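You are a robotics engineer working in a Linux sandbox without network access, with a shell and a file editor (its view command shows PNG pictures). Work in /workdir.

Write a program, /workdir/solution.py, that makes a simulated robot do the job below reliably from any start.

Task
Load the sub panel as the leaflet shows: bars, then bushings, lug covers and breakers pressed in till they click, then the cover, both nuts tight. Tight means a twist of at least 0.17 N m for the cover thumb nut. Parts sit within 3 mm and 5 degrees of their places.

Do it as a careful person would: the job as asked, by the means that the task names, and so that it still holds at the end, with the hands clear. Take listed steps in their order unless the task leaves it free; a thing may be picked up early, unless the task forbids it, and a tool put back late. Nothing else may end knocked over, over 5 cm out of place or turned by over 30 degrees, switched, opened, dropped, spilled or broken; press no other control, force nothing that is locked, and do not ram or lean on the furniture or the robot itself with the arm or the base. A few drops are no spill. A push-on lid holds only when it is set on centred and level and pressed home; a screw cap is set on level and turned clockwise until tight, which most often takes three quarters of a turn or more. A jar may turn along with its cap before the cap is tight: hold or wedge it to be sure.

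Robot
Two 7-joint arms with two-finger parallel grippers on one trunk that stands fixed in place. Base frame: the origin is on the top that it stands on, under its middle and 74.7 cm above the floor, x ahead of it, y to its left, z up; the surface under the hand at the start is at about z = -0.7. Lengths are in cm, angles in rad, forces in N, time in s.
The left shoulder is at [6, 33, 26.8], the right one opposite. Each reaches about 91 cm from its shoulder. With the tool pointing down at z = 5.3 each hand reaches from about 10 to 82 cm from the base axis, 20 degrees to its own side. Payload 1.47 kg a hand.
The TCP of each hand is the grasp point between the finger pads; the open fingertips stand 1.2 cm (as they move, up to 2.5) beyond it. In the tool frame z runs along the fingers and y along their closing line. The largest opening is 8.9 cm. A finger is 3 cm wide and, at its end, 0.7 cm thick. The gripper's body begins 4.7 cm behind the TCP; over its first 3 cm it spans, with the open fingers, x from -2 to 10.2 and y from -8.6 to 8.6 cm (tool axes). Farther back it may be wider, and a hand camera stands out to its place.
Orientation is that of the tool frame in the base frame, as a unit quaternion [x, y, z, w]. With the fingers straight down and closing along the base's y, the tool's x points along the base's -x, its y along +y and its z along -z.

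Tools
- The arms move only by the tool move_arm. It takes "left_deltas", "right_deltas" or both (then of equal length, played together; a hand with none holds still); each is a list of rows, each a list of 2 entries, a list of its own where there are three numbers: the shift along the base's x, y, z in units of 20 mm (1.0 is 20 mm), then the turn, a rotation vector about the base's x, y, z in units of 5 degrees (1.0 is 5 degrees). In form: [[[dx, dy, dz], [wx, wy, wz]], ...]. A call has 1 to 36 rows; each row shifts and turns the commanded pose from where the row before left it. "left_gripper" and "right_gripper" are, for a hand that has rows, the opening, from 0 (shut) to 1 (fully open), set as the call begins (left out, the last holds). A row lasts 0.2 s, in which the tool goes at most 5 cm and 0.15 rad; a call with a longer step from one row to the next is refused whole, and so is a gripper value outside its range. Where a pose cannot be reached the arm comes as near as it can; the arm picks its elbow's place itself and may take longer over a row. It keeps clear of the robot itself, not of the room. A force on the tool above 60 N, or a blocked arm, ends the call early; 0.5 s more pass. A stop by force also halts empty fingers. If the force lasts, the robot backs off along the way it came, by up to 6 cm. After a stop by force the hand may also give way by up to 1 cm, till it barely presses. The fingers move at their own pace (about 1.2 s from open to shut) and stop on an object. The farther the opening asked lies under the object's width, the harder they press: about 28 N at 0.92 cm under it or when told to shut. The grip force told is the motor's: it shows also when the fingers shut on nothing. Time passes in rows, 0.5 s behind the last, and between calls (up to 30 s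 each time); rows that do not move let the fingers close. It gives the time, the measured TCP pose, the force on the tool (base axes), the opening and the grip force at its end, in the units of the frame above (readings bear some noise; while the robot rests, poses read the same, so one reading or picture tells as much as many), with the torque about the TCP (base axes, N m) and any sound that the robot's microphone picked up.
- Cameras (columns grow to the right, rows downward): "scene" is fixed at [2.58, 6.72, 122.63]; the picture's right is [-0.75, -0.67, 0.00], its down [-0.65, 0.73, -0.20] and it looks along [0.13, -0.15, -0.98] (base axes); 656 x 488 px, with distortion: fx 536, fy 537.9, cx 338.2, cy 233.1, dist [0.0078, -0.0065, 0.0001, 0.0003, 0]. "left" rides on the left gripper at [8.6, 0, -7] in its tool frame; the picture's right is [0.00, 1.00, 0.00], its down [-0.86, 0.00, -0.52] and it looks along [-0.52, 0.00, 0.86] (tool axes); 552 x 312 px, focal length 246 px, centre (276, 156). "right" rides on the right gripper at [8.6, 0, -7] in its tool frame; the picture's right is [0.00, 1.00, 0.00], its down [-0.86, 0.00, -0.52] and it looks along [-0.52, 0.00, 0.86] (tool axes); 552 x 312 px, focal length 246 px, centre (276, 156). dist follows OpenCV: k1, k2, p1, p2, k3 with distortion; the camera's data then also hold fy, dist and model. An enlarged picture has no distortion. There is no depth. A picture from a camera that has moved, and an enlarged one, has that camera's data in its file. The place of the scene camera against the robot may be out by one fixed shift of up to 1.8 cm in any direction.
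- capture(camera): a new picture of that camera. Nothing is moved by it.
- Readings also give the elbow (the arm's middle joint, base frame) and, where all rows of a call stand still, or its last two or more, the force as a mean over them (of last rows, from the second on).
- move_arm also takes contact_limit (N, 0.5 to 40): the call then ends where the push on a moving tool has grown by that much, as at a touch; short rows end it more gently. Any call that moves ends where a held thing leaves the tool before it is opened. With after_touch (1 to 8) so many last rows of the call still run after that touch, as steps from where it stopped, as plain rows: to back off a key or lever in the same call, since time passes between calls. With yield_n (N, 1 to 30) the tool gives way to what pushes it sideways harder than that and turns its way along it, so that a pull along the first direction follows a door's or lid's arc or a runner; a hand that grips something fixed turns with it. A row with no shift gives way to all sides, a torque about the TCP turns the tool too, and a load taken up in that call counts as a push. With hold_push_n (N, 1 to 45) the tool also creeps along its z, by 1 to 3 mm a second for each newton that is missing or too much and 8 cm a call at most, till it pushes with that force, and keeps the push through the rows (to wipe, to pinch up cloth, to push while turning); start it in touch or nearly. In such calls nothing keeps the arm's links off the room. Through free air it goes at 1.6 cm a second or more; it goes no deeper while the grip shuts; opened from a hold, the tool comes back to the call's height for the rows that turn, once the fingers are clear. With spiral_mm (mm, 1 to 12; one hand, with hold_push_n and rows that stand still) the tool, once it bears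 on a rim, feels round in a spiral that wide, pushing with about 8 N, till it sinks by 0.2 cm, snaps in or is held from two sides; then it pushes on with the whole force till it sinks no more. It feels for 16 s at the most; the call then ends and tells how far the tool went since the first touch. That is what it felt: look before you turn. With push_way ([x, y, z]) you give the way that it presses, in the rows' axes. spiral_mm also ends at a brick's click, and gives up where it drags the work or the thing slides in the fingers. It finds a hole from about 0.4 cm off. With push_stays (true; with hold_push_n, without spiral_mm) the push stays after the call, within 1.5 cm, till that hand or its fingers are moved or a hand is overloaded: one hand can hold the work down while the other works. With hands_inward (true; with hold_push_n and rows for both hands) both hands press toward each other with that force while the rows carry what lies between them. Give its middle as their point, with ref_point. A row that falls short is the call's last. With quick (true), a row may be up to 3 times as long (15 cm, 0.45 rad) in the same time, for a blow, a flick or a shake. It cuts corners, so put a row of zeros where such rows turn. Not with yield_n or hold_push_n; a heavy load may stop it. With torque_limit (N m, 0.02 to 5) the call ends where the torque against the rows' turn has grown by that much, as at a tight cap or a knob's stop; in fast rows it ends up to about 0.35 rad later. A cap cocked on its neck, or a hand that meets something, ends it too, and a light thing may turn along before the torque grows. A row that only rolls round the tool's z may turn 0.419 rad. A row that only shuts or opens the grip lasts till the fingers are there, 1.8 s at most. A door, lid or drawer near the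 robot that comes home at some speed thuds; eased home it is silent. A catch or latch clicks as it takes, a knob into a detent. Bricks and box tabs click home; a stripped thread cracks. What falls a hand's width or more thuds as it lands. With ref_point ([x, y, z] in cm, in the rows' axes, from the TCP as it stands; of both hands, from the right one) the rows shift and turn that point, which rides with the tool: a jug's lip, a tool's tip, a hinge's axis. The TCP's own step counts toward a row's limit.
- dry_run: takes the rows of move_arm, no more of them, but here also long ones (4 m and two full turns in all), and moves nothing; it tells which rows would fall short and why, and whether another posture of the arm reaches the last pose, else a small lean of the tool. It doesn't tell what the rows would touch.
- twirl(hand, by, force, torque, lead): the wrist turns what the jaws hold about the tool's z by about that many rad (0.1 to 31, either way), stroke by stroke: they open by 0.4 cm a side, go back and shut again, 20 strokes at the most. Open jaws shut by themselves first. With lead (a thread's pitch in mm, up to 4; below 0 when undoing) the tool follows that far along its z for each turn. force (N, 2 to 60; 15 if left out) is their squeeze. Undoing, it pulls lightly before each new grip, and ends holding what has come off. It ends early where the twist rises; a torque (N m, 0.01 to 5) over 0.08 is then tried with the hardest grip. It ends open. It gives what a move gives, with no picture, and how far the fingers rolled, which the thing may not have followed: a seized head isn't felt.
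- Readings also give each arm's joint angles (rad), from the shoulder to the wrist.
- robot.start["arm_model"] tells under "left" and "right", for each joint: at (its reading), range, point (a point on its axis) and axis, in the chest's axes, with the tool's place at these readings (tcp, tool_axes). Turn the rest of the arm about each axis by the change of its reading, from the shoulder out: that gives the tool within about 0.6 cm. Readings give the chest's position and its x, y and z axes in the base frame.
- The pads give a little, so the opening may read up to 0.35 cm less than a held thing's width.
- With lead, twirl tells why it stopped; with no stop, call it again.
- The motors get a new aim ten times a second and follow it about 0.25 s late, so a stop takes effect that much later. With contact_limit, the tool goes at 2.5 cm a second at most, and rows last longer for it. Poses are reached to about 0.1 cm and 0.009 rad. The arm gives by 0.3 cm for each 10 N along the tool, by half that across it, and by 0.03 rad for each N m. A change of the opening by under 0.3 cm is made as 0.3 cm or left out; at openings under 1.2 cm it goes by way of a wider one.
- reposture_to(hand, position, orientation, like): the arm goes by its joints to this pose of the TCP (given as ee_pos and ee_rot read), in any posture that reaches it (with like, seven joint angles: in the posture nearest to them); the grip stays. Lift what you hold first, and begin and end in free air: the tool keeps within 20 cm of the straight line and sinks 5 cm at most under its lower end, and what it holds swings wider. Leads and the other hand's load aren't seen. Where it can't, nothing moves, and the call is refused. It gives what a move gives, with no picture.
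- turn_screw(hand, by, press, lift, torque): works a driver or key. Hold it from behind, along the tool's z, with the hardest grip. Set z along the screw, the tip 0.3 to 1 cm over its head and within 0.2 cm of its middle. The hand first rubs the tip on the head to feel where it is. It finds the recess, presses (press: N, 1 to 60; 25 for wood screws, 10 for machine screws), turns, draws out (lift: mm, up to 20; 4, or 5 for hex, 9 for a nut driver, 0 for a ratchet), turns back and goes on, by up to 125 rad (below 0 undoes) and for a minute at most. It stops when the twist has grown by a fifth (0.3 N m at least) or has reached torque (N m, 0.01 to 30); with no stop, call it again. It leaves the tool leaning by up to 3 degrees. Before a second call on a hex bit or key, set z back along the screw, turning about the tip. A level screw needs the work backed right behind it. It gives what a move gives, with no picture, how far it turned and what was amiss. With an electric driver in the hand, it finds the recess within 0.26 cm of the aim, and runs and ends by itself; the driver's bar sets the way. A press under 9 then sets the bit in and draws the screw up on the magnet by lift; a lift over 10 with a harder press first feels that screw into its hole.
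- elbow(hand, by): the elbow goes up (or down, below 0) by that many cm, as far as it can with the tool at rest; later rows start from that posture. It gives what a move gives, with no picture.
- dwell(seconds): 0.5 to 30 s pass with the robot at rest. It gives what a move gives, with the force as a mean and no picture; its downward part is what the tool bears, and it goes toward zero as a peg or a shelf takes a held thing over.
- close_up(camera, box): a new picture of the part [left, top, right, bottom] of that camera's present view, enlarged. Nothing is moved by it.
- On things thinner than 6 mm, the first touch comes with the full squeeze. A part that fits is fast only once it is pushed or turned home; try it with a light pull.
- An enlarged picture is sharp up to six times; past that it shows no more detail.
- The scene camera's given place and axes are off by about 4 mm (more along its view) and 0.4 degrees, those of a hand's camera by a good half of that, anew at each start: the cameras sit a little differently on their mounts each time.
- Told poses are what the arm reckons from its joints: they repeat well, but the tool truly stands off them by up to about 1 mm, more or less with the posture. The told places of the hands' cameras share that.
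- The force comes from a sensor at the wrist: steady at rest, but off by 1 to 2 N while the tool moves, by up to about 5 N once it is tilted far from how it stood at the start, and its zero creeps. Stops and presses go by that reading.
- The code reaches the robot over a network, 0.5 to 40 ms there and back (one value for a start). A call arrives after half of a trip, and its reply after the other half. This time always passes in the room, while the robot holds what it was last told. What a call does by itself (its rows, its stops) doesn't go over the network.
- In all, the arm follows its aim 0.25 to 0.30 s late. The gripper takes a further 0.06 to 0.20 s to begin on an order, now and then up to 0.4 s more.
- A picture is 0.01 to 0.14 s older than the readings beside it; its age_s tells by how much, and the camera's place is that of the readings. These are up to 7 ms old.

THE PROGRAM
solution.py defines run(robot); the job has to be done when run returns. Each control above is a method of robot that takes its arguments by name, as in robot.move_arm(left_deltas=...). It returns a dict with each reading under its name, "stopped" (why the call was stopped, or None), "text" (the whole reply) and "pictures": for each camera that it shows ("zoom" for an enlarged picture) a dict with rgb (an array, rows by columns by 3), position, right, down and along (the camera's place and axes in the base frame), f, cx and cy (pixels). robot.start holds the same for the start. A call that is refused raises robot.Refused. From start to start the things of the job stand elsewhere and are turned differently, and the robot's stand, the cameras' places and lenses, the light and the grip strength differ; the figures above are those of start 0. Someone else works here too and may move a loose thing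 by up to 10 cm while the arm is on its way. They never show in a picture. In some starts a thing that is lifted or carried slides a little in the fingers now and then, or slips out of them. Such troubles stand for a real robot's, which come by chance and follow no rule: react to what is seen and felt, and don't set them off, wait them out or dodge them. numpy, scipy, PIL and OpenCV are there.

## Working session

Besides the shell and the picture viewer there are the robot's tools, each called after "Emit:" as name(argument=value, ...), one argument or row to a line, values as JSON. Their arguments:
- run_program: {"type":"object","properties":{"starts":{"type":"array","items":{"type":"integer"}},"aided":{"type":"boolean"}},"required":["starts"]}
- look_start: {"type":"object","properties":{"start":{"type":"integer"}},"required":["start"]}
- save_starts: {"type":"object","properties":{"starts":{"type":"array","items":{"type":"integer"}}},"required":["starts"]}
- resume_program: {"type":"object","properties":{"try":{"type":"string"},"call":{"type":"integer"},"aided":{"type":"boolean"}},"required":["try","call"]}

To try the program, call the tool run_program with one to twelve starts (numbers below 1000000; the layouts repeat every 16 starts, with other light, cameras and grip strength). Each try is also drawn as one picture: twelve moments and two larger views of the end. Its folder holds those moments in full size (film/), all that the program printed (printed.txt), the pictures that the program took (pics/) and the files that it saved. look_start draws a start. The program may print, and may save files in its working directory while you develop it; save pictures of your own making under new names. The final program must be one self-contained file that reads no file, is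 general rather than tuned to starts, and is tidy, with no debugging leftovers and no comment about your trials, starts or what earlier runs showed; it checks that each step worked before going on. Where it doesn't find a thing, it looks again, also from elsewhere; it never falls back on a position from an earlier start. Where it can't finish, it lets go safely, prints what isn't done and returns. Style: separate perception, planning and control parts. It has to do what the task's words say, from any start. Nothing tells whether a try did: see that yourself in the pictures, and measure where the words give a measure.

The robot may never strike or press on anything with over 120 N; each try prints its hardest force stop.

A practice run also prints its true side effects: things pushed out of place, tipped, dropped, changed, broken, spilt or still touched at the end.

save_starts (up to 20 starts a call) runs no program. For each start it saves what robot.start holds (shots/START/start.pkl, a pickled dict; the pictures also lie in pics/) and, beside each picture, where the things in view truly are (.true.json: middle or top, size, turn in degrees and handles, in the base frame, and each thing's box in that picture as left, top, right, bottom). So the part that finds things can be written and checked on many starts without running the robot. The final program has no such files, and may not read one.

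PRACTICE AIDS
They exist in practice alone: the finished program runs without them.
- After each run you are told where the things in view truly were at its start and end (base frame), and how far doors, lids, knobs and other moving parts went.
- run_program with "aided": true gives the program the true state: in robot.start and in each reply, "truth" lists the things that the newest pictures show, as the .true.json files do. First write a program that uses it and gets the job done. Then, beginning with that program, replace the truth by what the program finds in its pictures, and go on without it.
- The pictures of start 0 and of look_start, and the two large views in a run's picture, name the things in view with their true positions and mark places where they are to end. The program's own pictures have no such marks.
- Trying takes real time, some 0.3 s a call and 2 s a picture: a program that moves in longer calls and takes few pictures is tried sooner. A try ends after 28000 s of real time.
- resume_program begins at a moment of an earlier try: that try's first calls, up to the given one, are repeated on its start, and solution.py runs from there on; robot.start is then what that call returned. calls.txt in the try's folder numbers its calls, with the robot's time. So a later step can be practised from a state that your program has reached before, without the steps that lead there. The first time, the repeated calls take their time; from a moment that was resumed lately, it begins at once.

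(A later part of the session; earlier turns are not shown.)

```bash
cd /workdir; cat src/c1_vision.py src/c2_table.py
```

```text
# =============================================================================
# Perception: pictures, and models fitted to their edges
# =============================================================================

class Lens:
    """What is learnt of one camera: how it sits on its hand, and how it shows colours."""

    def __init__(self):
        self.fix = np.eye(4)
        self.table, self.grey = np.array([-0.15, -0.25]), np.zeros(2)

    @property
    def contrast(self):
        return length(self.table - self.grey)

    def learn_colours(self, views):
        """Most of what shows over the work area is either green table or grey."""
        area = np.stack(np.meshgrid(np.arange(15, 60), np.arange(-50, 50), 0), -1).reshape(-1, 3)
        colours = np.concatenate([v.colours(area[v.sees(area)]) for v in views
                                  if v.lens is self and v.sees(area).any()])
        tints = tint(colours[(colours.max(1) > 40) & (colours.max(1) < 240)])
        is_table = tints.sum(1) < np.percentile(tints.sum(1), 60)
        for _ in range(5):
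            self.table, self.grey = (np.median(tints[k], axis=0) for k in (is_table, ~is_table))
            is_table = length(tints - self.table) < length(tints - self.grey)


class View:
    """A picture from a hand's camera, and where it was taken from."""

    def __init__(self, shot, lens, tool, opening):
        self.rgb, self.lens, self.tool = shot["rgb"], lens, tool
        self.told = shift(*shot["position"])
        axes = np.transpose([shot["right"], shot["down"], shot["along"]])
        self.told[:3, :3] = Rotation.from_matrix(axes).as_matrix()
        self.focal, self.centre = shot["f"], np.array([shot["cx"], shot["cy"]]) - 0.5
        self.fingers = fingers_shape(opening).grown(0.15).at(tool)

    @property
    def camera(self):
        return self.told @ self.lens.fix

    @property
    def eye(self):
        return self.camera[:3, 3]

    @cached_property
    def smooth(self):
        return cv2.GaussianBlur(self.rgb.astype(np.float32), (0, 0), 0.8)

    @cached_property
    def grain(self):
        """The slope that a faint edge has to beat."""
        return 2.5 * float(np.median(length(self.smooth[::3, 2:] - self.smooth[::3, :-2]))) + 2

    @cached_property
    def edge_field(self):
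        """For each pixel the direction across its edge, as a vector of twice the angle."""
        dx, dy = (cv2.Sobel(self.smooth, -1, *order) / 4 for order in ((1, 0), (0, 1)))
        xx, yy, xy = ((a * b).sum(2) for a, b in ((dx, dx), (dy, dy), (dx, dy)))
        return np.dstack([xx - yy, 2 * xy]) / (xx + yy + 2 * self.grain ** 2)[..., None]

    def blurred_edges(self, width):
        return cv2.GaussianBlur(self.edge_field, (0, 0), width) * max(1, 0.8 * width)

    def project(self, points):
        camera = self.camera
        local = (points - camera[:3, 3]) @ camera[:3, :3]
        return self.centre + self.focal * local[..., :2] / np.maximum(local[..., 2:], 1e-3)

    def rays(self, pixels):
        local = (pixels - self.centre) / self.focal
        return np.concatenate([local, np.ones_like(local[..., :1])], -1) @ self.camera[:3, :3].T

    def on_level(self, pixels, height):
        """The points at that height which the pixels show."""
        rays = self.rays(pixels)
        return self.eye + rays * (height - self.eye[2]) / np.minimum(rays[..., 2:], -1e-3)

    def scale(self, point):
        """Pixels to the cm at a point."""
        return self.focal / max(1.0, (point - self.eye) @ self.camera[:3, 2])

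    def frames(self, pixels, border=3):
        return ((pixels > border) & (pixels < np.array(self.rgb.shape[1::-1]) - border - 1)).all(-1)

    def sees(self, points, blockers=Shape()):
        seen = self.frames(self.project(points))
        seen[seen] = ~(self.fingers + blockers).hides(self.eye, points[seen])
        return seen

    def colours(self, points):
        return sample(self.rgb, self.project(points)[None])[0].astype(float)

    def covered(self, shape):
        """A mask of the pixels that the solids cover."""
        mask, camera = np.zeros(self.rgb.shape[:2], np.uint8), self.camera
        for k, half in enumerate(shape.halves):
            points = shape[k].skin(max(half.min(), half.max() / 4))
            points = points[(points - camera[:3, 3]) @ camera[:3, 2] > 2]
            if len(points):
                cv2.fillConvexPoly(mask, cv2.convexHull(np.int32(self.project(points))), 1)
        return mask.astype(bool)

    @cached_property
    def bare_colour(self):
        """The colour of the bare table here, or None if too little of it shows."""
        colours = self.smooth[::3, ::3].reshape(-1, 3)
        bare = length(tint(colours) - self.lens.table) < 0.3 * self.lens.contrast
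        return np.median(colours[bare], axis=0) if bare.mean() > 0.03 else None

    @cached_property
    def clutter(self):
        """0 where the picture shows bare table, 1 where it shows anything else."""
        if self.bare_colour is None:
            return np.ones(self.rgb.shape[:2], np.float32)
        off = length(tint(self.smooth) - tint(self.bare_colour)) / self.lens.contrast
        dark = 1 - 2 * self.smooth[..., 1] / self.bare_colour[1]
        robot = self.covered(self.fingers + MAST + COLUMNS)
        return np.maximum.reduce([2.5 * off - 0.6, 3 * dark - 0.7, robot]).clip(0, 1).astype("f4")

    def likeness(self, points, paint):
        """From 0 to 1, how much each point looks like the paint."""
        colours, wanted = self.colours(points), np.array(PAINTS[paint])
        off = length(tint(colours) - self.lens.grey - wanted[:2]) / (0.12 + 0.4 * length(wanted[:2]))
        if self.bare_colour is not None:
            light = np.log((colours.max(1) + 1) / self.bare_colour[1])
            off = np.hypot(off, (np.maximum(light, -0.8) - wanted[2]) / 0.5)
        return np.exp(-off ** 2 / 2) * sample(self.clutter, self.project(points)[None])[0]


def tint(rgb):
    """Red and blue against green, on a scale that brightness does not change."""
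    logs = np.log(rgb + 6.0)
    return logs[..., ::2] - logs[..., 1:2]


def sample(image, pixels):
    """The image between its pixels, at an array (rows, columns, 2) of places."""
    return cv2.remap(image, pixels.astype(np.float32), None, cv2.INTER_LINEAR,
                     borderMode=cv2.BORDER_REPLICATE)


def edge_normals(view, points, tangents):
    """Where edge points show in the view, and the direction across each edge."""
    pixels = view.project(points)
    along = view.project(points + 0.05 * tangents) - pixels
    along /= length(along)[..., None] + 1e-9
    return pixels, along[..., ::-1] * (1, -1)


def visible_edges(view, shape, pose, blockers, spacing):
    """Edge points and their directions, in the shape's frame, that the view shows."""
    points, tangents = shape.outline(moved(inverse(pose), view.eye[None])[0], spacing)
    seen = view.sees(moved(pose, points), blockers)
    return points[seen], tangents[seen]


def nearest_edges(view, pixels, normals, reach):
    """How far along its normal the likeliest edge lies from each pixel, and how clear it is."""
    steps = np.arange(-int(2 * reach) - 3, int(2 * reach) + 4) / 2
    line = pixels[:, None] + steps[:, None] * normals[:, None]
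    aside = normals[:, None, ::-1] * (1.5, -1.5)
    profile = sum(sample(view.smooth, line + k * aside) for k in (-1, 0, 1)) / 3
    slope = length(profile[:, 4:] - profile[:, :-4])
    before, here, after = slope[:, :-2], slope[:, 1:-1], slope[:, 2:]
    clear = np.where((here >= before) & (here > after), here ** 2 / (here ** 2 + view.grain ** 2), 0)
    best = np.argmax(clear * here ** 0.3 * np.exp(-(steps[3:-3] / reach) ** 2), axis=1)
    before, here, after, clear = (a[np.arange(len(best)), best] for a in (before, here, after, clear))
    between = 0.25 * (after - before) / np.maximum(2 * here - before - after, 1e-6)
    return steps[3:-3][best] + np.clip(between, -0.25, 0.25), clear


def edge_equations(view, pose, points, tangents, reach):
    """For each edge point: its miss in pixels, its weight, and how pose and lens move it."""
    placed, camera = moved(pose, points), view.camera
    pixels, normals = edge_normals(view, placed, tangents @ pose[:3, :3].T)
    misses, clear = nearest_edges(view, pixels, normals, reach)
    local = (placed - camera[:3, 3]) @ camera[:3, :3]
    across = np.concatenate([normals, -(normals * local[:, :2] / local[:, 2:]).sum(1)[:, None]], 1)
    across *= view.focal / local[:, 2:]
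    pull = across @ camera[:3, :3].T
    by_pose = np.concatenate([pull, np.cross(placed - pose[:3, 3], pull)], 1)
    by_lens = -np.concatenate([across, np.cross(local, across)], 1)
    return misses, clear, by_pose, by_lens


def robust_step(slopes, misses, weights, reach, drift, leeway):
    """The step that explains the misses best, where going far beyond the leeway costs."""
    step, stiffness = np.zeros(len(leeway)), 1 / np.maximum(leeway, 1e-5) ** 2
    for width in (reach, reach / 2, reach / 3):
        trust = weights / (1 + ((misses - slopes @ step) / width) ** 2) ** 2
        normal = slopes.T @ (slopes * trust[:, None]) + np.diag(stiffness)
        step = np.linalg.solve(normal, slopes.T @ (trust * misses) - stiffness * drift)
    return step


def fit(shape, pose, views, leeway, blockers=Shape(), reach=0.4, spacing=0.3, frame=SAME):
    """Draw a pose onto the edges in the views, from up to about reach cm away.

    The leeway tells how far it may go along and about each axis of the frame.
    Gives the pose and the share of its edges that the views bear out.
    """
    prior, support, axes = pose, 0.0, np.kron(np.eye(2), frame[:3, :3])
    for stage, share in enumerate((1, 0.7, 0.5, 0.35, 0.25, 0.15, 0.1)):
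        if stage in (0, 3):
            edges = [(v, *visible_edges(v, shape, pose, blockers, spacing)) for v in views]
            edges = [e for e in edges if len(e[1]) > 3]
        if not edges:
            return pose, 0.0
        reaches = [max(1.5, share * reach * v.scale(pose[:3, 3])) for v, _, _ in edges]
        rows = [edge_equations(v, pose, p, t, r) for (v, p, t), r in zip(edges, reaches)]
        misses, clear, slopes, _ = map(np.concatenate, zip(*rows))
        pose = nudged(pose, axes @ robust_step(slopes @ axes, misses, clear, np.mean(reaches),
                                               gap(prior, pose) @ axes, np.array(leeway, float)))
        support = float(np.mean(clear * (np.abs(misses) < 1.3)))
    return pose, support


def edge_evidence(shape, poses, views, blockers=Shape(), blur=0.15, spacing=0.5):
    """How well the views bear out each edge point, at each of many poses near the first."""
    evidence = [np.zeros((len(poses), 1))]
    for view in views:
        points, tangents = visible_edges(view, shape, poses[0], blockers, spacing)
        if len(points) < 4:
            continue
        doubled = view.blurred_edges(round(max(0.6, blur * view.scale(poses[0][:3, 3])), 1))
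        pixels, n = edge_normals(view, moved(poses, points),
                                 tangents @ np.swapaxes(poses[:, :3, :3], 1, 2))
        found = sample(doubled, pixels)
        evidence.append((found[..., 0] * (n[..., 0] ** 2 - n[..., 1] ** 2)
                         + found[..., 1] * 2 * n[..., 0] * n[..., 1]) * view.frames(pixels))
    return np.hstack(evidence)


def search(shape, pose, views, scatter, blockers=Shape(), blur=0.3, spacing=0.5):
    """The best pose among random ones about a guess, drawn ever closer."""
    guesses, scatter = pose[None], np.array(scatter, float)
    for share in (1, 0.4, 0.15):
        steps = RANDOM.uniform(-1, 1, (700, 6)) * scatter * share
        steps[0] = 0
        poses = guesses[np.arange(len(steps)) % len(guesses)].copy()
        poses[:, :3, :3] = Rotation.from_rotvec(steps[:, 3:]).as_matrix() @ poses[:, :3, :3]
        poses[:, :3, 3] += steps[:, :3]
        scores = edge_evidence(shape, poses, views, blockers, blur * share ** 0.5, spacing).sum(1)
        guesses = poses[np.argsort(-scores)[:6]]
    return guesses[0]


def calibrate(pose, views):
    """Fit the panel's pose together with the way each camera sits on its hand.

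    The panel shows how a camera is turned, the open fingers beside it where it is.
    """
    lenses = list(dict.fromkeys(v.lens for v in views))
    leeway = np.array([9, 9, 9, 0, 0, 1] + [0.3, 0.3, 0.3, 0.01, 0.01, 0.01] * len(lenses))
    pads = []
    for view in views:
        points, tangents = PADS.outline(moved(inverse(view.tool), view.eye[None])[0], 0.4)
        seen = view.frames(view.project(moved(view.tool, points))) & (points[:, 2] > -2.4)
        pads.append((view, points[seen], tangents[seen], False))
    for stage, reach in enumerate((0.7, 0.5, 0.4, 0.3, 0.25, 0.2, 0.15, 0.12, 0.1, 0.1)):
        if stage % 4 == 0:
            edges = [(v, *visible_edges(v, PANEL, pose, Shape(), 0.6), True) for v in views]
        rows, reaches = [], []
        for view, points, tangents, on_panel in edges + pads * (stage > 2):
            if len(points) > 3:
                owner = pose if on_panel else view.tool
                reaches.append(max(1.5, 0.8 * reach * view.scale(owner[:3, 3])))
                misses, clear, by_pose, by_lens = edge_equations(view, owner, points, tangents,
                                                                 reaches[-1])
                slopes = np.hstack([by_pose * on_panel] + [by_lens * (k is view.lens) for k in lenses])
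                rows.append((slopes, misses, clear * (1 if on_panel else PW)))
        drift = np.concatenate([np.zeros(6)] + [gap(np.eye(4), k.fix) for k in lenses])
        step = robust_step(*map(np.concatenate, zip(*rows)), np.mean(reaches), drift, leeway)
        pose = nudged(pose, step[:6])
        for lens, change in zip(lenses, step[6:].reshape(-1, 6)):
            lens.fix = lens.fix @ twist(change)
    return pose


PW = 0.3
# =============================================================================
# Perception: what lies where on the table
# =============================================================================

class TableMap:
    """Level slices through the room, carved out wherever a view sees bare table behind."""

    def __init__(self, views, table, low, high, cell):
        self.views, self.table, self.cell, self.low = views, table, cell, np.array(low, float)
        self.size = tuple(np.ceil((high - self.low) / cell).astype(int))
        self.slices = {}

    def places(self, height):
        """The middles of all cells at a height over the table: (rows, columns, 3)."""
        x, y = np.meshgrid(*[self.low[k] + self.cell * np.arange(self.size[k]) for k in (0, 1)])
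        return np.dstack([x, y, np.full_like(x, self.table + height)])

    def slice(self, height):
        """1 where something may be at that height over the table, 0 where nothing is."""
        height = round(height, 1)
        if height not in self.slices:
            filled = np.ones(self.size[::-1], np.float32)
            for view in self.views:
                lens = np.diag([view.focal, view.focal, 1.0])
                lens[:2, 2] = view.centre
                grid = np.diag([self.cell, self.cell, 0.0])
                grid[:, 2] = np.append(self.low, self.table + height) - view.eye
                mapping = lens @ view.camera[:3, :3].T @ grid
                seen = cv2.warpPerspective(view.clutter, mapping, self.size, borderValue=1,
                                           flags=cv2.INTER_LINEAR | cv2.WARP_INVERSE_MAP)
                depth = (mapping[2, 0] * np.arange(self.size[0]) + mapping[2, 2]
                         + mapping[2, 1] * np.arange(self.size[1])[:, None])
                np.minimum(filled, seen, out=filled, where=depth > 0)
            self.slices[height] = filled
        return self.slices[height]

    def matches(self, shape, height, known=Shape(), count=1):
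        """Scores and poses at which the shape's cut at a height suits the map, the best first.

        Cells that the known things take up speak neither for nor against it.
        """
        filled = self.slice(height).copy()
        filled[known.distance(self.places(height), 1) < 0.2] = 0.4
        section = shape.cut(height - 0.1)
        radius = length(shape.skin(1.0)[:, :2]).max()
        cells = int(radius / self.cell) + 6
        x, y = np.meshgrid(*[self.cell * np.arange(-cells, cells + 1)] * 2)
        points = np.dstack([x, y, np.full_like(x, height)])
        best, yaws, first = np.full_like(filled, -1), np.zeros_like(filled), None
        for yaw in np.linspace(0, 360, 4 * int(0.7 * radius / self.cell + 1), endpoint=False):
            away = section.at(turn("z", yaw)).distance(points) / self.cell
            inside, ring = away < -0.5, (away > 1) & (away < 4)
            if first is None:
                first = inside
            elif (first != inside).sum() < 3:
                break
            kernel = np.float32(inside / inside.sum() - ring / ring.sum())
            scores = cv2.filter2D(filled, -1, kernel, borderType=cv2.BORDER_REPLICATE)
            yaws[scores > best] = yaw
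            best = np.maximum(best, scores)
        found = []
        for _ in range(count):
            _, score, _, cell = cv2.minMaxLoc(best)
            place = self.low + self.cell * np.array(cell)
            found.append((score, shift(*place, self.table) @ turn("z", yaws[cell[::-1]])))
            cv2.circle(best, cell, int(0.6 * radius / self.cell) + 2, -1, -1)
        return found

    def boxes(self, mask, heights):
        """An upright box round each patch of a mask, the largest first."""
        contours, _ = cv2.findContours(np.uint8(mask), cv2.RETR_EXTERNAL, cv2.CHAIN_APPROX_SIMPLE)
        found = []
        for contour in sorted(contours, key=cv2.contourArea, reverse=True):
            middle, size, yaw = cv2.minAreaRect(contour)
            place = shift(*self.low + self.cell * np.array(middle), self.table) @ turn("z", yaw)
            found.append(box(*(np.array(size) + 1) * self.cell / 2, heights).at(place))
        return union(found)

    def table_top(self):
        """A tall box over the table's top."""
        return self.boxes(ndimage.binary_opening(self.slice(0) < 0.3, iterations=3), 500)[0]

    def unexplained(self, known, top):
        """Low boxes round whatever is neither bare table nor a known thing."""
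        places = self.places(0.8)
        unknown = ((self.slice(0.8) > 0.5) & (known.distance(places, 2) > 0.6)
                   & (top.distance(places) < -3))
        return self.boxes(ndimage.binary_opening(unknown), (0, 2.5))


def showing(views, point, count, beyond=10):
    """The views that show a point most sharply, or miss it by few pixels."""
    return sorted((v for v in views if v.frames(v.project(point), -beyond)
                   and (point - v.eye) @ v.camera[:3, 2] > 0), key=lambda v: -v.scale(point))[:count]


def find_panel(chart):
    """The panel's pose: first from its rim, then which way round from its insides."""
    _, pose = chart.matches(box(15.25, 8.75, (0, RIM)), RIM)[0]
    views = showing(chart.views, pose[:3, 3], 12, 40)
    found = []
    for way in (0, 180):
        guess = search(PANEL, pose @ turn("z", way), views, (1.2, 1.2, 1.2, 0, 0, 0.06),
                       blur=0.6, spacing=1.5)
        found.append(fit(PANEL, guess, views, (1, 1, 1, 0, 0, 0.1), reach=0.6, spacing=1.0))
    return max(found, key=lambda f: f[1])


def find_leaflet(chart, known):
    """The leaflet's pose from the line that it stands on, or None if there is none."""
    score, pose = chart.matches(box((0, 10), 21.0, (0, 1)), 0.5, known)[0]
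    found = [fit(LEAFLET_FACE, pose @ way, chart.views, (2, 2, 0, 0, 0, 0.1), reach=1.5, spacing=1.0)
             for way in (SAME, shift(x=10) @ turn("z", 180))]
    pose, support = max(found, key=lambda f: f[1])
    return pose if support > 0.25 else None


def find_cover(chart, known):
    """The cover lies on a wooden rest, and may slope."""
    plate = box(15.3, 8.8, (0, 2))
    found = []
    for _, pose in chart.matches(plate, 1.6, known, 2):
        views = showing(chart.views, pose[:3, 3], 10, 250)
        pose = search(COVER.shape, raised(pose, 1.3), views, (1.5, 1.5, 1, 0.1, 0.1, 0.06),
                      blur=0.6, spacing=1.0)
        found.append(fit(COVER.shape, pose, views, (1, 1, 1, 0.1, 0.1, 0.1), reach=0.8, spacing=0.6))
    pose, support = max(found, key=lambda f: f[1])
    return pose if support > 0.35 else None


def paint_match(kind, pose, views, blockers):
    """From 0 to 1, how well the part's colours show where they should."""
    matches = []
    for k, paint in enumerate(kind.paints):
        solid, rest = kind.shape[k].at(pose), kind.shape[np.arange(len(kind.shape.poses)) != k]
        points = solid.grown(-0.2).skin(max(0.3, solid.halves.max() / 4))
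        if k == 0:
            points = points[points[:, 2] > points[:, 2].max() - 0.2] + (0, 0, 0.2)
        shown = [(v, points[v.sees(points, blockers + rest.at(pose))]) for v in views]
        scores = [v.likeness(seen, paint) for v, seen in shown if len(seen)]
        matches.append(np.concatenate(scores).mean() if scores else 0.3)
    return float(np.mean(matches))


def judge(kind, pose, views, blockers, reach=0.6):
    """Fit a lying part near a pose, and tell which of its lookalike poses it is in.

    Gives the pose, and from 0 to 1 how well its edges and its colours show.
    """
    leeway = (1, 1, 0.1, 0, 0, 0.3)
    pose, _ = fit(kind.shape, pose, views, leeway, blockers, reach)
    fits = [fit(kind.shape, twin, views, leeway, blockers, 0.25) for twin in kind.lookalikes(pose)]
    evidence = [edge_evidence(kind.shape, p[None], views, blockers, 0.03, 0.2) for p, _ in fits]
    colours = [paint_match(kind, p, views, blockers) for p, _ in fits]
    doubt = 4 / max(v.scale(pose[:3, 3]) for v in views)
    best = np.argmax([(e - 0.08).sum() / max(e.size for e in evidence) + c + doubt * kind.is_usual(p)
                      for e, c, (p, _) in zip(evidence, colours, fits)])
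    return *fits[best], colours[best]


def sightings(chart, kinds, known):
    """Likely poses for parts of these kinds, which are all of one size: (score, kind, pose)."""
    found = []
    for attitude in kinds[0].rests:
        lying = kinds[0].lying(attitude)
        body = kinds[0].shape[0].at(lying)
        height = body.skin(0.5)[:, 2].max()
        if body.rounds[0] and abs(attitude[2, 2]) < 0.5:
            height *= 0.7
        for outline, spot in chart.matches(kinds[0].shape.at(lying), height, known, len(kinds) + 3):
            if outline < 0.35:
                break
            pose = spot @ lying
            views, blockers = showing(chart.views, pose[:3, 3], 7), known.near(pose[:3, 3], 12)
            for kind in dict.fromkeys(kinds):
                if max(paint_match(kind, p, views[:4], blockers) for p in kind.lookalikes(pose)[:2]) > 0.2:
                    fitted, edges, colours = judge(kind, pose, views, blockers)
                    if edges > 0.3 and colours > 0.3:
                        found.append((outline + edges + colours + 0.3 * kind.is_usual(fitted),
                                      kind, fitted))
    return sorted(found, key=lambda f: -f[0])


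def find_parts(chart, kinds, known):
    """Poses on the table for as many of the listed kinds as show: a list of (kind, pose)."""
    def size(kind):
        return tuple(-kind.shape.halves[0][[1, 0]].round(1) * kind.shape.halves[0].prod().round(1))

    placed = []
    for _, group in itertools.groupby(sorted(kinds, key=size), key=size):
        wanted = list(group)
        for score, kind, pose in sightings(chart, wanted, known):
            body = kind.shape[0].at(pose).grown(-0.4).skin(1.0)
            if kind in wanted and score > 1.7 and known.distance(body).min() > -0.1:
                wanted.remove(kind)
                placed.append((kind, pose))
                known = known + kind.shape.at(pose)
    return placed
```

```bash
cd /workdir; cat src/c9_scene.py src/d_motion.py src/e_grasp.py
```

```text
# =============================================================================
# Perception: what is known of the work
# =============================================================================

@dataclass(eq=False)
class Part:
    kind: Kind
    pose: np.ndarray
    seated: bool = False

    @property
    def shape(self):
        return self.kind.shape.at(self.pose)

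    @property
    def middle(self):
        return (self.pose @ self.kind.middle)[:3, 3]


@dataclass
class Scene:
    """The table with all that is known to be on it."""

    table: float = -0.6
    top: Shape = None
    panel: np.ndarray = None
    fixtures: Shape = field(default_factory=Shape)
    strays: Shape = field(default_factory=Shape)
    parts: list = field(default_factory=list)

    def things(self, but=None):
        """All that stands on the table and is known for what it is, except one part."""
        shapes = [MAST, PLATES, self.fixtures] + [p.shape for p in self.parts if p is not but]
        if self.panel is not None:
            shapes.append((CASE + INSIDE + BATTENS).at(self.panel))
        return union(shapes)

    def footprints(self):
        """What is known to hide the table."""
        return self.things() + COLUMNS + box(15.25, 8.75, (0, RIM)).at(self.panel)

    def obstacles(self, but=None):
        return self.things(but) + self.strays

    def room(self, but=None):
        """The obstacles together with the table top and the wall behind it."""
        return self.obstacles(but) + box(200, 200, (-50, self.table)) + box((75, 200), 200, (0, 200))

    def missing(self):
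        kinds = [seat.kind for seat in SEATS]
        for part in self.parts:
            kinds.remove(part.kind)
        return kinds

    def loose(self, kind):
        return [p for p in self.parts if p.kind is kind and not p.seated]


# =============================================================================
# Planning: the arms' postures and paths
# =============================================================================

class Chain:
    """Kinematics and outline of one arm; every method takes stacks of postures."""

    def __init__(self, start, name):
        model = start["arm_model"][name]
        chest = shift(*start["chest position"])
        chest[:3, :3] = np.transpose(start["chest axes"])
        self.points = moved(chest, np.array(model["point"], float))
        self.axes = np.array(model["axis"]) @ chest[:3, :3].T
        self.axes /= length(self.axes)[:, None]
        self.limits = np.array(model["range"], float)
        self.shoulder = self.points[0].copy()
        self.side = np.sign(self.shoulder[1])
        tool = shift(*model["tcp"])
        tool[:3, :3] = Rotation.from_matrix(np.transpose(model["tool_axes"])).as_matrix()
        undo = self.frames(-np.array([model["at"]]), reverse=True)[0]
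        self.straight_tool = undo[7] @ chest @ tool
        self.points = np.array([moved(undo[k], self.points[k:k + 1])[0] for k in range(7)])
        self.axes = np.array([undo[k, :3, :3] @ self.axes[k] for k in range(7)])
        self._fill_with_balls()

    def _fill_with_balls(self):
        balls = []
        for link, a, b, radius in LINKS:
            for share in np.linspace(0, 1, int(length(np.subtract(b, a)) / 3.5) + 2):
                centre = np.add(a, share * np.subtract(b, a)) * (1, -self.side, 1)
                balls.append((link, *(centre + self.shoulder), radius))
        hand = ([(0, y, z, 4.0) for y in (-2, 2) for z in (-7.5, -12.5)]
                + [(0, y, -6, 2.2) for y in (-6.5, 6.5)] + [(0, y, -1, 2.6) for y in (-4, 0, 4)]
                + [(-4.5, 0, -9.8, 2.6), (9.2, 0, -8.2, 2.2), (5.5, 0, -10.2, 1.6)])
        for *centre, radius in hand:
            balls.append((7, *moved(self.straight_tool, np.array([centre]))[0], radius))
        balls = np.array(balls)
        self.links, self.centres, self.radii = balls[:, 0].astype(int), balls[:, 1:4], balls[:, 4]
        a, b = self.links[:, None], self.links[None, :]
        self.pairs = np.nonzero(((a <= 1) & (b >= 4)) | ((a <= 3) & (b >= 6))
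                                | ((a == 2) & (b == 5)) | ((a == 4) & (b == 7)))

    def frames(self, postures, reverse=False):
        """How each link has moved from its place in the straight arm: (n, 8, 4, 4)."""
        frames = np.tile(np.eye(4), (len(postures), 8, 1, 1))
        for k, (axis, point) in enumerate(zip(self.axes, self.points)):
            cross = np.cross(np.eye(3), axis)
            angle = postures[:, k, None, None]
            step = frames[:, 7].copy()
            step[:, :3, :3] += np.sin(angle) * cross + (1 - np.cos(angle)) * (cross @ cross)
            step[:, :3, 3] = point - step[:, :3, :3] @ point
            if reverse:
                step = frames[:, k] @ step @ inverse(frames[:, k])
            frames[:, k + 1] = step @ frames[:, k] if reverse else frames[:, k] @ step
        return frames

    def tool(self, postures):
        return self.frames(postures)[:, 7] @ self.straight_tool

    def jacobian(self, frames):
        """Tool motion for each joint, with 20 cm counted like one radian."""
        axes = np.einsum("nkij,kj->nki", frames[:, :7, :3, :3], self.axes)
        points = np.einsum("nkij,kj->nki", frames[:, :7, :3, :3], self.points)
        tcp = (frames[:, 7] @ self.straight_tool)[:, None, :3, 3]
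        arms = tcp - points - frames[:, :7, :3, 3]
        return np.concatenate([np.cross(axes, arms) / 20, axes], 2).transpose(0, 2, 1)

    def follow(self, postures, poses, steps=5, frozen=()):
        """The postures that least joint motion leads to, and whether they reach the poses."""
        postures = postures.copy()
        for step in range(steps + 1):
            frames = self.frames(postures)
            error = gap(frames[:, 7] @ self.straight_tool, poses) / (20, 20, 20, 1, 1, 1)
            if step == steps:
                break
            jacobian = self.jacobian(frames)
            jacobian[:, :, list(frozen)] = 0
            damping = (1e-4 + 0.05 * (error ** 2).sum(1))[:, None, None] * np.eye(6)
            back = jacobian.transpose(0, 2, 1)
            change = back @ np.linalg.solve(jacobian @ back + damping, error[..., None])
            postures += change[..., 0]
        return postures, length(error) < 2e-3

    def postures_for(self, poses):
        """Postures that reach the poses, and the number of the pose that each reaches."""
        swings = np.array([0, -0.5, 0.5, -1.0, 1.0, -1.6, 0, -0.9, 0.9])
        flips = np.array([0, 0, 0, 0, 0, 0, 1, 1, 1])
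        owner = np.repeat(np.arange(len(poses)), len(swings))
        swings, flips = np.tile(swings, len(poses)), np.tile(flips, len(poses))
        wrist = poses[owner, :3, 3] - 25 * poses[owner, :3, 2] - self.shoulder
        reach = np.clip(length(wrist), 20, 62)
        seeds = np.zeros((len(owner), 7))
        seeds[:, 0] = -self.side * np.arctan2(wrist[:, 1], wrist[:, 0]) - swings
        seeds[:, 1] = np.interp(reach, (20, 40, 62), (-0.6, 0.1, 1.0))
        seeds[:, 2] = swings
        seeds[:, 3] = np.interp(reach, (20, 40, 62), (2.6, 1.9, 0.8))
        seeds[:, 4] = np.pi * flips
        seeds[:, 5] = np.where(flips, -0.6, 1.0)
        wanted = np.swapaxes(self.tool(seeds)[:, :3, :3], 1, 2) @ poses[owner, :3, :3]
        seeds[:, 6] = -self.side * np.arctan2(wanted[:, 1, 0] - wanted[:, 0, 1],
                                              wanted[:, 0, 0] + wanted[:, 1, 1])
        postures, good = self.follow(seeds, poses[owner], 14, frozen=[2])
        postures[:, ::2] = (postures[:, ::2] + np.pi) % (2 * np.pi) - np.pi
        good &= self.slack(postures) > 0.08
        return postures[good], owner[good]

    def slack(self, postures):
        """How far the postures stay from the nearest joint stop."""
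        return np.minimum(postures - self.limits[:, 0], self.limits[:, 1] - postures).min(-1)

    def balls(self, postures):
        frames = self.frames(postures)[:, self.links]
        return np.einsum("nkij,kj->nki", frames[..., :3, :3], self.centres) + frames[..., :3, 3]

    def self_clearance(self, balls):
        a, b = self.pairs
        balls = balls.astype(np.float32)
        return (length(balls[:, a] - balls[:, b]) - self.radii[a] - self.radii[b]).min(1)

    def awkwardness(self, postures):
        """Low for postures far from the stops, with the elbow up and the tool nimble."""
        frames = self.frames(postures)
        elbow = moved(frames[:, 3], self.points[3:4])[:, 0] - self.shoulder
        jacobian = self.jacobian(frames)
        nimble = np.sqrt(np.abs(np.linalg.eigvalsh(jacobian @ jacobian.transpose(0, 2, 1))[:, 0]))
        return (12 * np.maximum(0, 0.5 - self.slack(postures)) + 0.1 * (30 - elbow[:, 2])
                + 20 * np.maximum(0, 0.3 - nimble) + 0.3 * np.abs(postures[:, 2])
                + 0.2 * np.abs(postures[:, 4]))


class Space:
    """The room as one arm meets it: things to keep clear of, and the other arm."""

    def __init__(self, chain, obstacles, other_balls, other_radii):
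        self.chain, self.obstacles = chain, obstacles
        self.other_balls, self.other_radii = other_balls.astype(np.float32), other_radii

    def _from_other_arm(self, points, radii):
        flat = points.reshape(-1, 3).astype(np.float32)
        square = ((flat ** 2).sum(1)[:, None] + (self.other_balls ** 2).sum(1)
                  - 2 * flat @ self.other_balls.T)
        apart = (np.sqrt(np.maximum(square, 0)) - self.other_radii).min(1)
        return (apart.reshape(points.shape[:2]) - radii).min(1)

    def link_clearance(self, postures):
        """Room round the arm's links; the hand counts only against the robot itself."""
        chain = self.chain
        balls = chain.balls(postures)
        links = (chain.links >= 2) & (chain.links < 7)
        room = (self.obstacles.distance(balls[:, links], 12) - chain.radii[links]).min(1)
        return np.minimum.reduce([room, chain.self_clearance(balls) + 1.0,
                                  self._from_other_arm(balls, chain.radii) - 1.5])

    def clearance(self, postures, cargo):
        """Room round the whole arm; cargo holds points of hand and load, in the tool frame."""
        points = moved(self.chain.tool(postures), cargo)
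        own = self.chain.balls(postures)[:, self.chain.links <= 4]
        tips = points[:, ::7]
        apart = length(tips[:, :, None] - own[:, None]) - self.chain.radii[self.chain.links <= 4]
        return np.minimum.reduce([self.link_clearance(postures), apart.min((1, 2)),
                                  self.obstacles.distance(points, 4).min(1),
                                  self._from_other_arm(points, 0.0) - 1.5])

    def tracks(self, paths, near=None):
        """Ways to lead the tool along paths of poses (n, steps, 4, 4), the best first.

        Each is (cost, number of the path, postures along it).
        """
        postures, owner = self.chain.postures_for(paths[:, -1])
        if not len(owner):
            return []
        track = [postures]
        good = np.ones(len(owner), bool)
        for step in range(paths.shape[1] - 2, -1, -1):
            postures, reached = self.chain.follow(postures, paths[owner, step])
            good &= reached & (self.chain.slack(postures) > 0.08)
            track.insert(0, postures)
        track, owner = np.stack(track, 1)[good], owner[good]
        if not len(owner):
            return []
        flat = track.reshape(-1, 7)
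        room = self.link_clearance(flat).reshape(len(owner), -1).min(1)
        cost = (self.chain.awkwardness(flat).reshape(len(owner), -1).max(1)
                + 0.6 * np.maximum(0, 4.5 - room))
        if near is not None:
            cost += 0.3 * length(track[:, 0] - near)
        return [(cost[k], owner[k], track[k]) for k in np.argsort(cost) if room[k] > 1.0]

    def _stepping_stones(self, start, goal, cargo, margin, scatter):
        between = start + np.linspace(0, 1, 5)[:, None] * (goal - start)
        stones = []
        for height in (5, 12, 22):
            poses = shift(z=height) @ self.chain.tool(between)
            postures, reached = self.chain.follow(between, poses, 10)
            stones.append(postures[reached])
        stones = np.concatenate(stones + [between])
        extra = stones[RANDOM.integers(len(stones), size=120)] + RANDOM.normal(0, scatter, (120, 7))
        stones = np.concatenate([stones, extra])
        stones = stones[self.chain.slack(stones) > 0.08]
        return stones[self.clearance(stones, cargo) > margin][:70]

    def route(self, start, goal, cargo, margin=2.5):
        """Postures to pass on a clear way from start to goal, the goal included."""
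        ends = self.clearance(np.array([start, goal]), cargo)

        def is_clear(a, b):
            count = int(np.abs(b - a).max() / 0.05) + 2
            line = a + np.linspace(0, 1, count)[:, None] * (b - a)
            tcp = self.chain.tool(np.concatenate([line, [start, goal]]))[:, :3, 3]
            need = np.minimum(margin, np.min([ends[k] - 0.3 + 0.1 * length(tcp[:-2] - tcp[k - 2])
                                              for k in (0, 1)], axis=0))
            return bool((self.clearance(line, cargo) > need).all())

        if is_clear(start, goal):
            return [goal]
        for scatter in (0.3, 0.6, 0.9):
            nodes = [start, goal, *self._stepping_stones(start, goal, cargo, margin, scatter)]
            queue, done, checks = [(0.0, 0.0, [0])], set(), 0
            while queue and checks < 250:
                _, spent, path = heapq.heappop(queue)
                if path[-1] in done:
                    continue
                checks += 1
                if len(path) > 1 and not is_clear(nodes[path[-2]], nodes[path[-1]]):
                    continue
                if path[-1] == 1:
                    return [nodes[k] for k in path[1:]]
                done.add(path[-1])
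                for k in set(range(len(nodes))) - done:
                    cost = spent + 0.3 + length(nodes[k] - nodes[path[-1]])
                    guess = cost + 1.5 * length(nodes[k] - goal) + 0.3 * (k != 1)
                    heapq.heappush(queue, (guess, cost, path + [k]))
        raise Trouble("no clear way for the arm")


def looking(eye, target, rolls=range(0, 360, 30)):
    """Tool poses whose camera stands at the eye and looks at the target."""
    along = np.subtract(target, eye) / length(np.subtract(target, eye))
    right = np.cross((1, 0, 0), along)
    camera = shift(*eye)
    camera[:3, :3] = np.transpose([right, np.cross(along, right), along * length(right)])
    camera[:3, :3] /= length(right)
    return np.array([camera @ turn("z", roll) @ inverse(CAMERA) for roll in rolls])


# =============================================================================
# Planning: grips, and moves of parts
# =============================================================================

RISE = 9.0      # a hand comes straight down on a part, and lifts it, by this much
STEEPEST = np.cos(np.radians(61))


@dataclass(frozen=True, eq=False)
class Grip:
    tool: np.ndarray    # in the part's frame
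    width: float
    cost: float


@dataclass
class Reach:
    """A way for a hand to come down on a part that is, or is to be, at a pose."""

    cost: float
    pose: np.ndarray
    posture: np.ndarray     # with the tool raised


@dataclass
class Move:
    """One hand takes a part and brings it to its seat, or to a better place on the table."""

    hand: object
    grip: Grip
    take: Reach
    leave: Reach
    seats: bool

    @property
    def cost(self):
        return self.grip.cost + self.take.cost + self.leave.cost


@lru_cache(maxsize=None)
def seating_grips(kind):
    width = 2 * kind.faces[0].halves[0, 1]
    return [Grip(shift(x, y, z) @ turn("y", 180 + lean) @ turn("z", roll) @ shift(z=-fingertip(width)),
                 width, abs(x) + abs(lean) / 10)
            for x, y, z in kind.holds for lean in kind.leans
            for roll in ((0, 180) if kind.folds in (1, 2) else (0,))]


@lru_cache(maxsize=None)
def carrying_grips(kind):
    """Grips from all sides that give the pads enough to hold, the firmest first."""
    grips = []
    for face in kind.faces:
        frame, half, is_round = next(face.solids())
        width, spans = 2 * half[1], (0.4 if is_round else half[0], half[2])
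        x, z = (a.ravel() for a in np.meshgrid(*[stations(h + 0.1, 0.2) for h in spans]))
        for pitch in range(0, 360, 15):
            facing = turn("y", pitch)
            patch = moved(inverse(facing), np.stack([x, 0 * x, z], 1))
            for aside, depth in itertools.product(np.arange(-9, 10) * 0.7, (0.7, 1.1, 1.6, 2.2, 3.0)):
                under = patch[np.abs(patch[:, 0] - aside) < 1.5]
                if not len(under) or depth > np.ptp(under[:, 2]) + 0.8:
                    continue
                tip = under[:, 2].min() + depth
                held = under[under[:, 2] < tip]
                area = 4 * np.prod(spans) * len(held) / len(patch)
                lever = length(moved(frame @ facing, held).mean(0) - kind.middle[:3, 3])
                if area > 0.55:
                    tool = frame @ facing @ shift(aside, 0, tip - fingertip(width))
                    cost = (3 + 0.8 * lever) / min(area, 5) + 0.1 * abs(aside - held[:, 0].mean())
                    grips += [Grip(tool @ turn("z", roll), width, cost) for roll in (0, 180)]
    return sorted(grips, key=lambda grip: grip.cost)


@lru_cache(maxsize=None)
def spares_part(kind, grip):
    """Whether the shut fingers touch nothing of the part but the face that they hold."""
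    points = moved(grip.tool, fingers_shape(grip.width + 0.4).skin(0.4))
    return kind.shape.distance(points, 1).min() > 0.15


def jaw_opening(width, in_panel=False):
    """How far the fingers are open beside a part."""
    return round(min(OPEN, width + (0.4 if in_panel else 1.0)), 1)


def cargo_points(opening, load=Shape()):
    """Points all over a hand and what it holds, in the tool's frame."""
    points = gripper_points(round(opening, 1))[::3]
    return np.concatenate([points, load.skin(1.5)]) if len(load.poses) else points


class Planner:
    """Chooses hands, grips and postures; the idle arm is taken to be parked."""

    def __init__(self, hands, scene):
        self.hands, self.scene, self.parked = hands, scene, {}
        for hand in hands:
            poses = np.array([shift(22, 62 * hand.chain.side, 36) @ turn("z", roll) @ turn("y", 180)
                              for roll in range(0, 360, 45)])
            postures, _ = hand.chain.postures_for(poses)
            self.parked[hand] = postures[np.argmin(hand.chain.awkwardness(postures))]

    def space(self, hand, but=None, as_it_stands=False):
        other = next(h for h in self.hands if h is not hand)
        posture = other.posture if as_it_stands else self.parked[other]
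        return Space(hand.chain, self.scene.room(but), other.chain.balls(posture[None])[0],
                     other.chain.radii)

    def viewpoint(self, hand, eye, target):
        """A posture from which the hand's camera looks at the target, or None."""
        space = self.space(hand)
        for _, _, track in space.tracks(looking(eye, target)[:, None], hand.posture):
            if space.clearance(track, cargo_points(hand.opening))[0] > 2.5:
                return track[0]
        return None

    def elbow_room(self, part, tools, width, in_panel):
        """How far the gripper stays from all but the part, at each of the tool poses."""
        points = moved(tools, gripper_points(jaw_opening(width, in_panel), 0.35 if in_panel else 0.7))
        near = (self.scene.obstacles(part) + COLUMNS).near(tools[:, :3, 3].mean(0), 22)
        tips = moved(tools, fingers_shape(width).skin(3.0))[..., 2].min(1)
        lowest = np.minimum(points[..., 2].min(1) - 0.1, tips) - self.scene.table
        return np.where(lowest > 0.25, near.distance(points, 1.5).min(1), -1)

    def reaches(self, hand, part, grip, poses, margin=0.3, in_panel=False):
        """The hand's best way to each of the part's poses that it can reach with the grip."""
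        tools = poses @ grip.tool
        usable = np.flatnonzero((tools[:, 2, 2] < -STEEPEST) & (np.abs(tools[:, 2, 1]) < 0.3)
                                & (length(tools[:, :3, 3] - hand.chain.shoulder) < 88))
        if len(usable):
            room = self.elbow_room(part, tools[usable], grip.width, in_panel)
            usable, room = usable[room > margin], room[room > margin]
        if not len(usable):
            return []
        paths = np.stack([raised(tools[usable], h) for h in (RISE, RISE / 2, 0)], 1)
        best = {}
        for cost, k, track in self.space(hand, part).tracks(paths):
            best.setdefault(k, Reach(cost + 2 / (room[k] + 0.15), poses[usable[k]], track[0]))
        return sorted(best.values(), key=lambda reach: reach.cost)

    def direct_moves(self, part, pose, placings):
        """Moves that would bring the part from a pose straight to its seat."""
        return [Move(hand, grip, take, leave, True) for hand, grip, leave in placings
                for take in self.reaches(hand, part, grip, pose @ part.kind.spins)[:1]]

    def free_spots(self, part, hands):
        """Open places on the table that the hands all reach, the handiest first."""
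        scene = self.scene
        x, y = np.meshgrid(np.arange(12, 66, 2.0), np.arange(-70, 71, 2.0))
        spots = np.stack([x.ravel(), y.ravel(), np.full(x.size, scene.table)], 1)
        near = scene.obstacles(part) + COLUMNS
        size = length(part.kind.shape.skin(1.0)[:, :2]).max()
        room, headroom = (near.distance(spots + (0, 0, z), 15) for z in (1, 10))
        stretch = np.max([np.abs(length((spots - h.chain.shoulder)[:, :2]) - 42) for h in hands], 0)
        cost = (0.6 * np.maximum(0, size + 7 - room) + 0.3 * np.maximum(0, 12 - headroom)
                + 0.3 * np.maximum(0, stretch - 12) + 0.02 * length(spots - part.middle)
                + 0.03 * length(spots - scene.panel[:3, 3]))
        cost[(room < size + 1.5) | (stretch > 28) | (scene.top.distance(spots) > -12)] = np.inf
        for _ in range(8):
            if np.isfinite(cost.min()):
                spot = spots[np.argmin(cost)]
                cost[length(spots - spot) < 7] = np.inf
                yield shift(*spot)

    def takings(self, hand, part, lying):
        """Grips with which the hand can lift the part, and put it down in another attitude."""
        found, taken = [], set()
        for grip in carrying_grips(part.kind):
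            tool = lying @ grip.tool
            way = (grip.width, *grip.tool[:3, :3].round(2).ravel())
            if (way not in taken and tool[2, 2] < -STEEPEST and abs(tool[2, 1]) < 0.1
                    and (part.pose @ part.kind.spins @ grip.tool)[:, 2, 2].min() < -STEEPEST
                    and moved(tool, cargo_points(jaw_opening(grip.width)))[:, 2].min() > 0.4):
                for take in self.reaches(hand, part, grip, part.pose @ part.kind.spins)[:1]:
                    if spares_part(part.kind, grip):
                        found.append((grip, take))
                        taken.add(way)
        return sorted(found, key=lambda f: f[0].cost + f[1].cost)[:4]

    def staging_move(self, part, placings):
        """A move to an open place, in the attitude nearest to upright that can be had."""
        kind, seaters = part.kind, list(dict.fromkeys(hand for hand, _, _ in placings))
        attitudes = sorted((rest @ twin for rest in kind.rests for twin in kind.twins),
                           key=lambda a: (-round(a[2, 2]), -a[2, :3] @ part.pose[2, :3]))
        for attitude in attitudes:
            if attitude[2, 2] < part.pose[2, 2] - 0.5:
                break
            lying, moves = kind.lying(attitude), []
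            for hand in self.hands:
                takings = self.takings(hand, part, lying)
                partners = {hand} if hand in seaters or attitude[2, 2] < 0.5 else {hand, *seaters}
                for spot in self.free_spots(part, partners) if takings else ():
                    goals = np.array([spot @ turn("z", a) @ lying for a in range(0, 360, 30)])
                    options = [Move(hand, grip, take, leave, False) for grip, take in takings
                               for leave in self.reaches(hand, part, grip, goals, 0.8)[:3]]
                    move = next((m for m in sorted(options, key=lambda m: m.cost) if attitude[2, 2] < 0.5
                                 or self.direct_moves(part, m.leave.pose, placings)), None)
                    if move:
                        moves.append(move)
                        break
            if moves:
                return min(moves, key=lambda move: move.cost)
        raise Trouble(f"no hand can get hold of the {kind.name}")

    def move(self, part, seat):
        """The next move on the part's way to its seat."""
        goals = self.scene.panel @ raised(seat.pose, seat.proud) @ part.kind.spins
        placings = [(hand, grip, leave) for hand in self.hands for grip in seating_grips(part.kind)
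                    for leave in self.reaches(hand, part, grip, goals, 0.1, True)[:1]]
        if not placings:
            raise Trouble(f"no hand reaches the seat of the {part.kind.name}")
        moves = self.direct_moves(part, part.pose, placings) if part.pose[2, 2] > 0.95 else []
        return min(moves, key=lambda move: move.cost) if moves else self.staging_move(part, placings)
```

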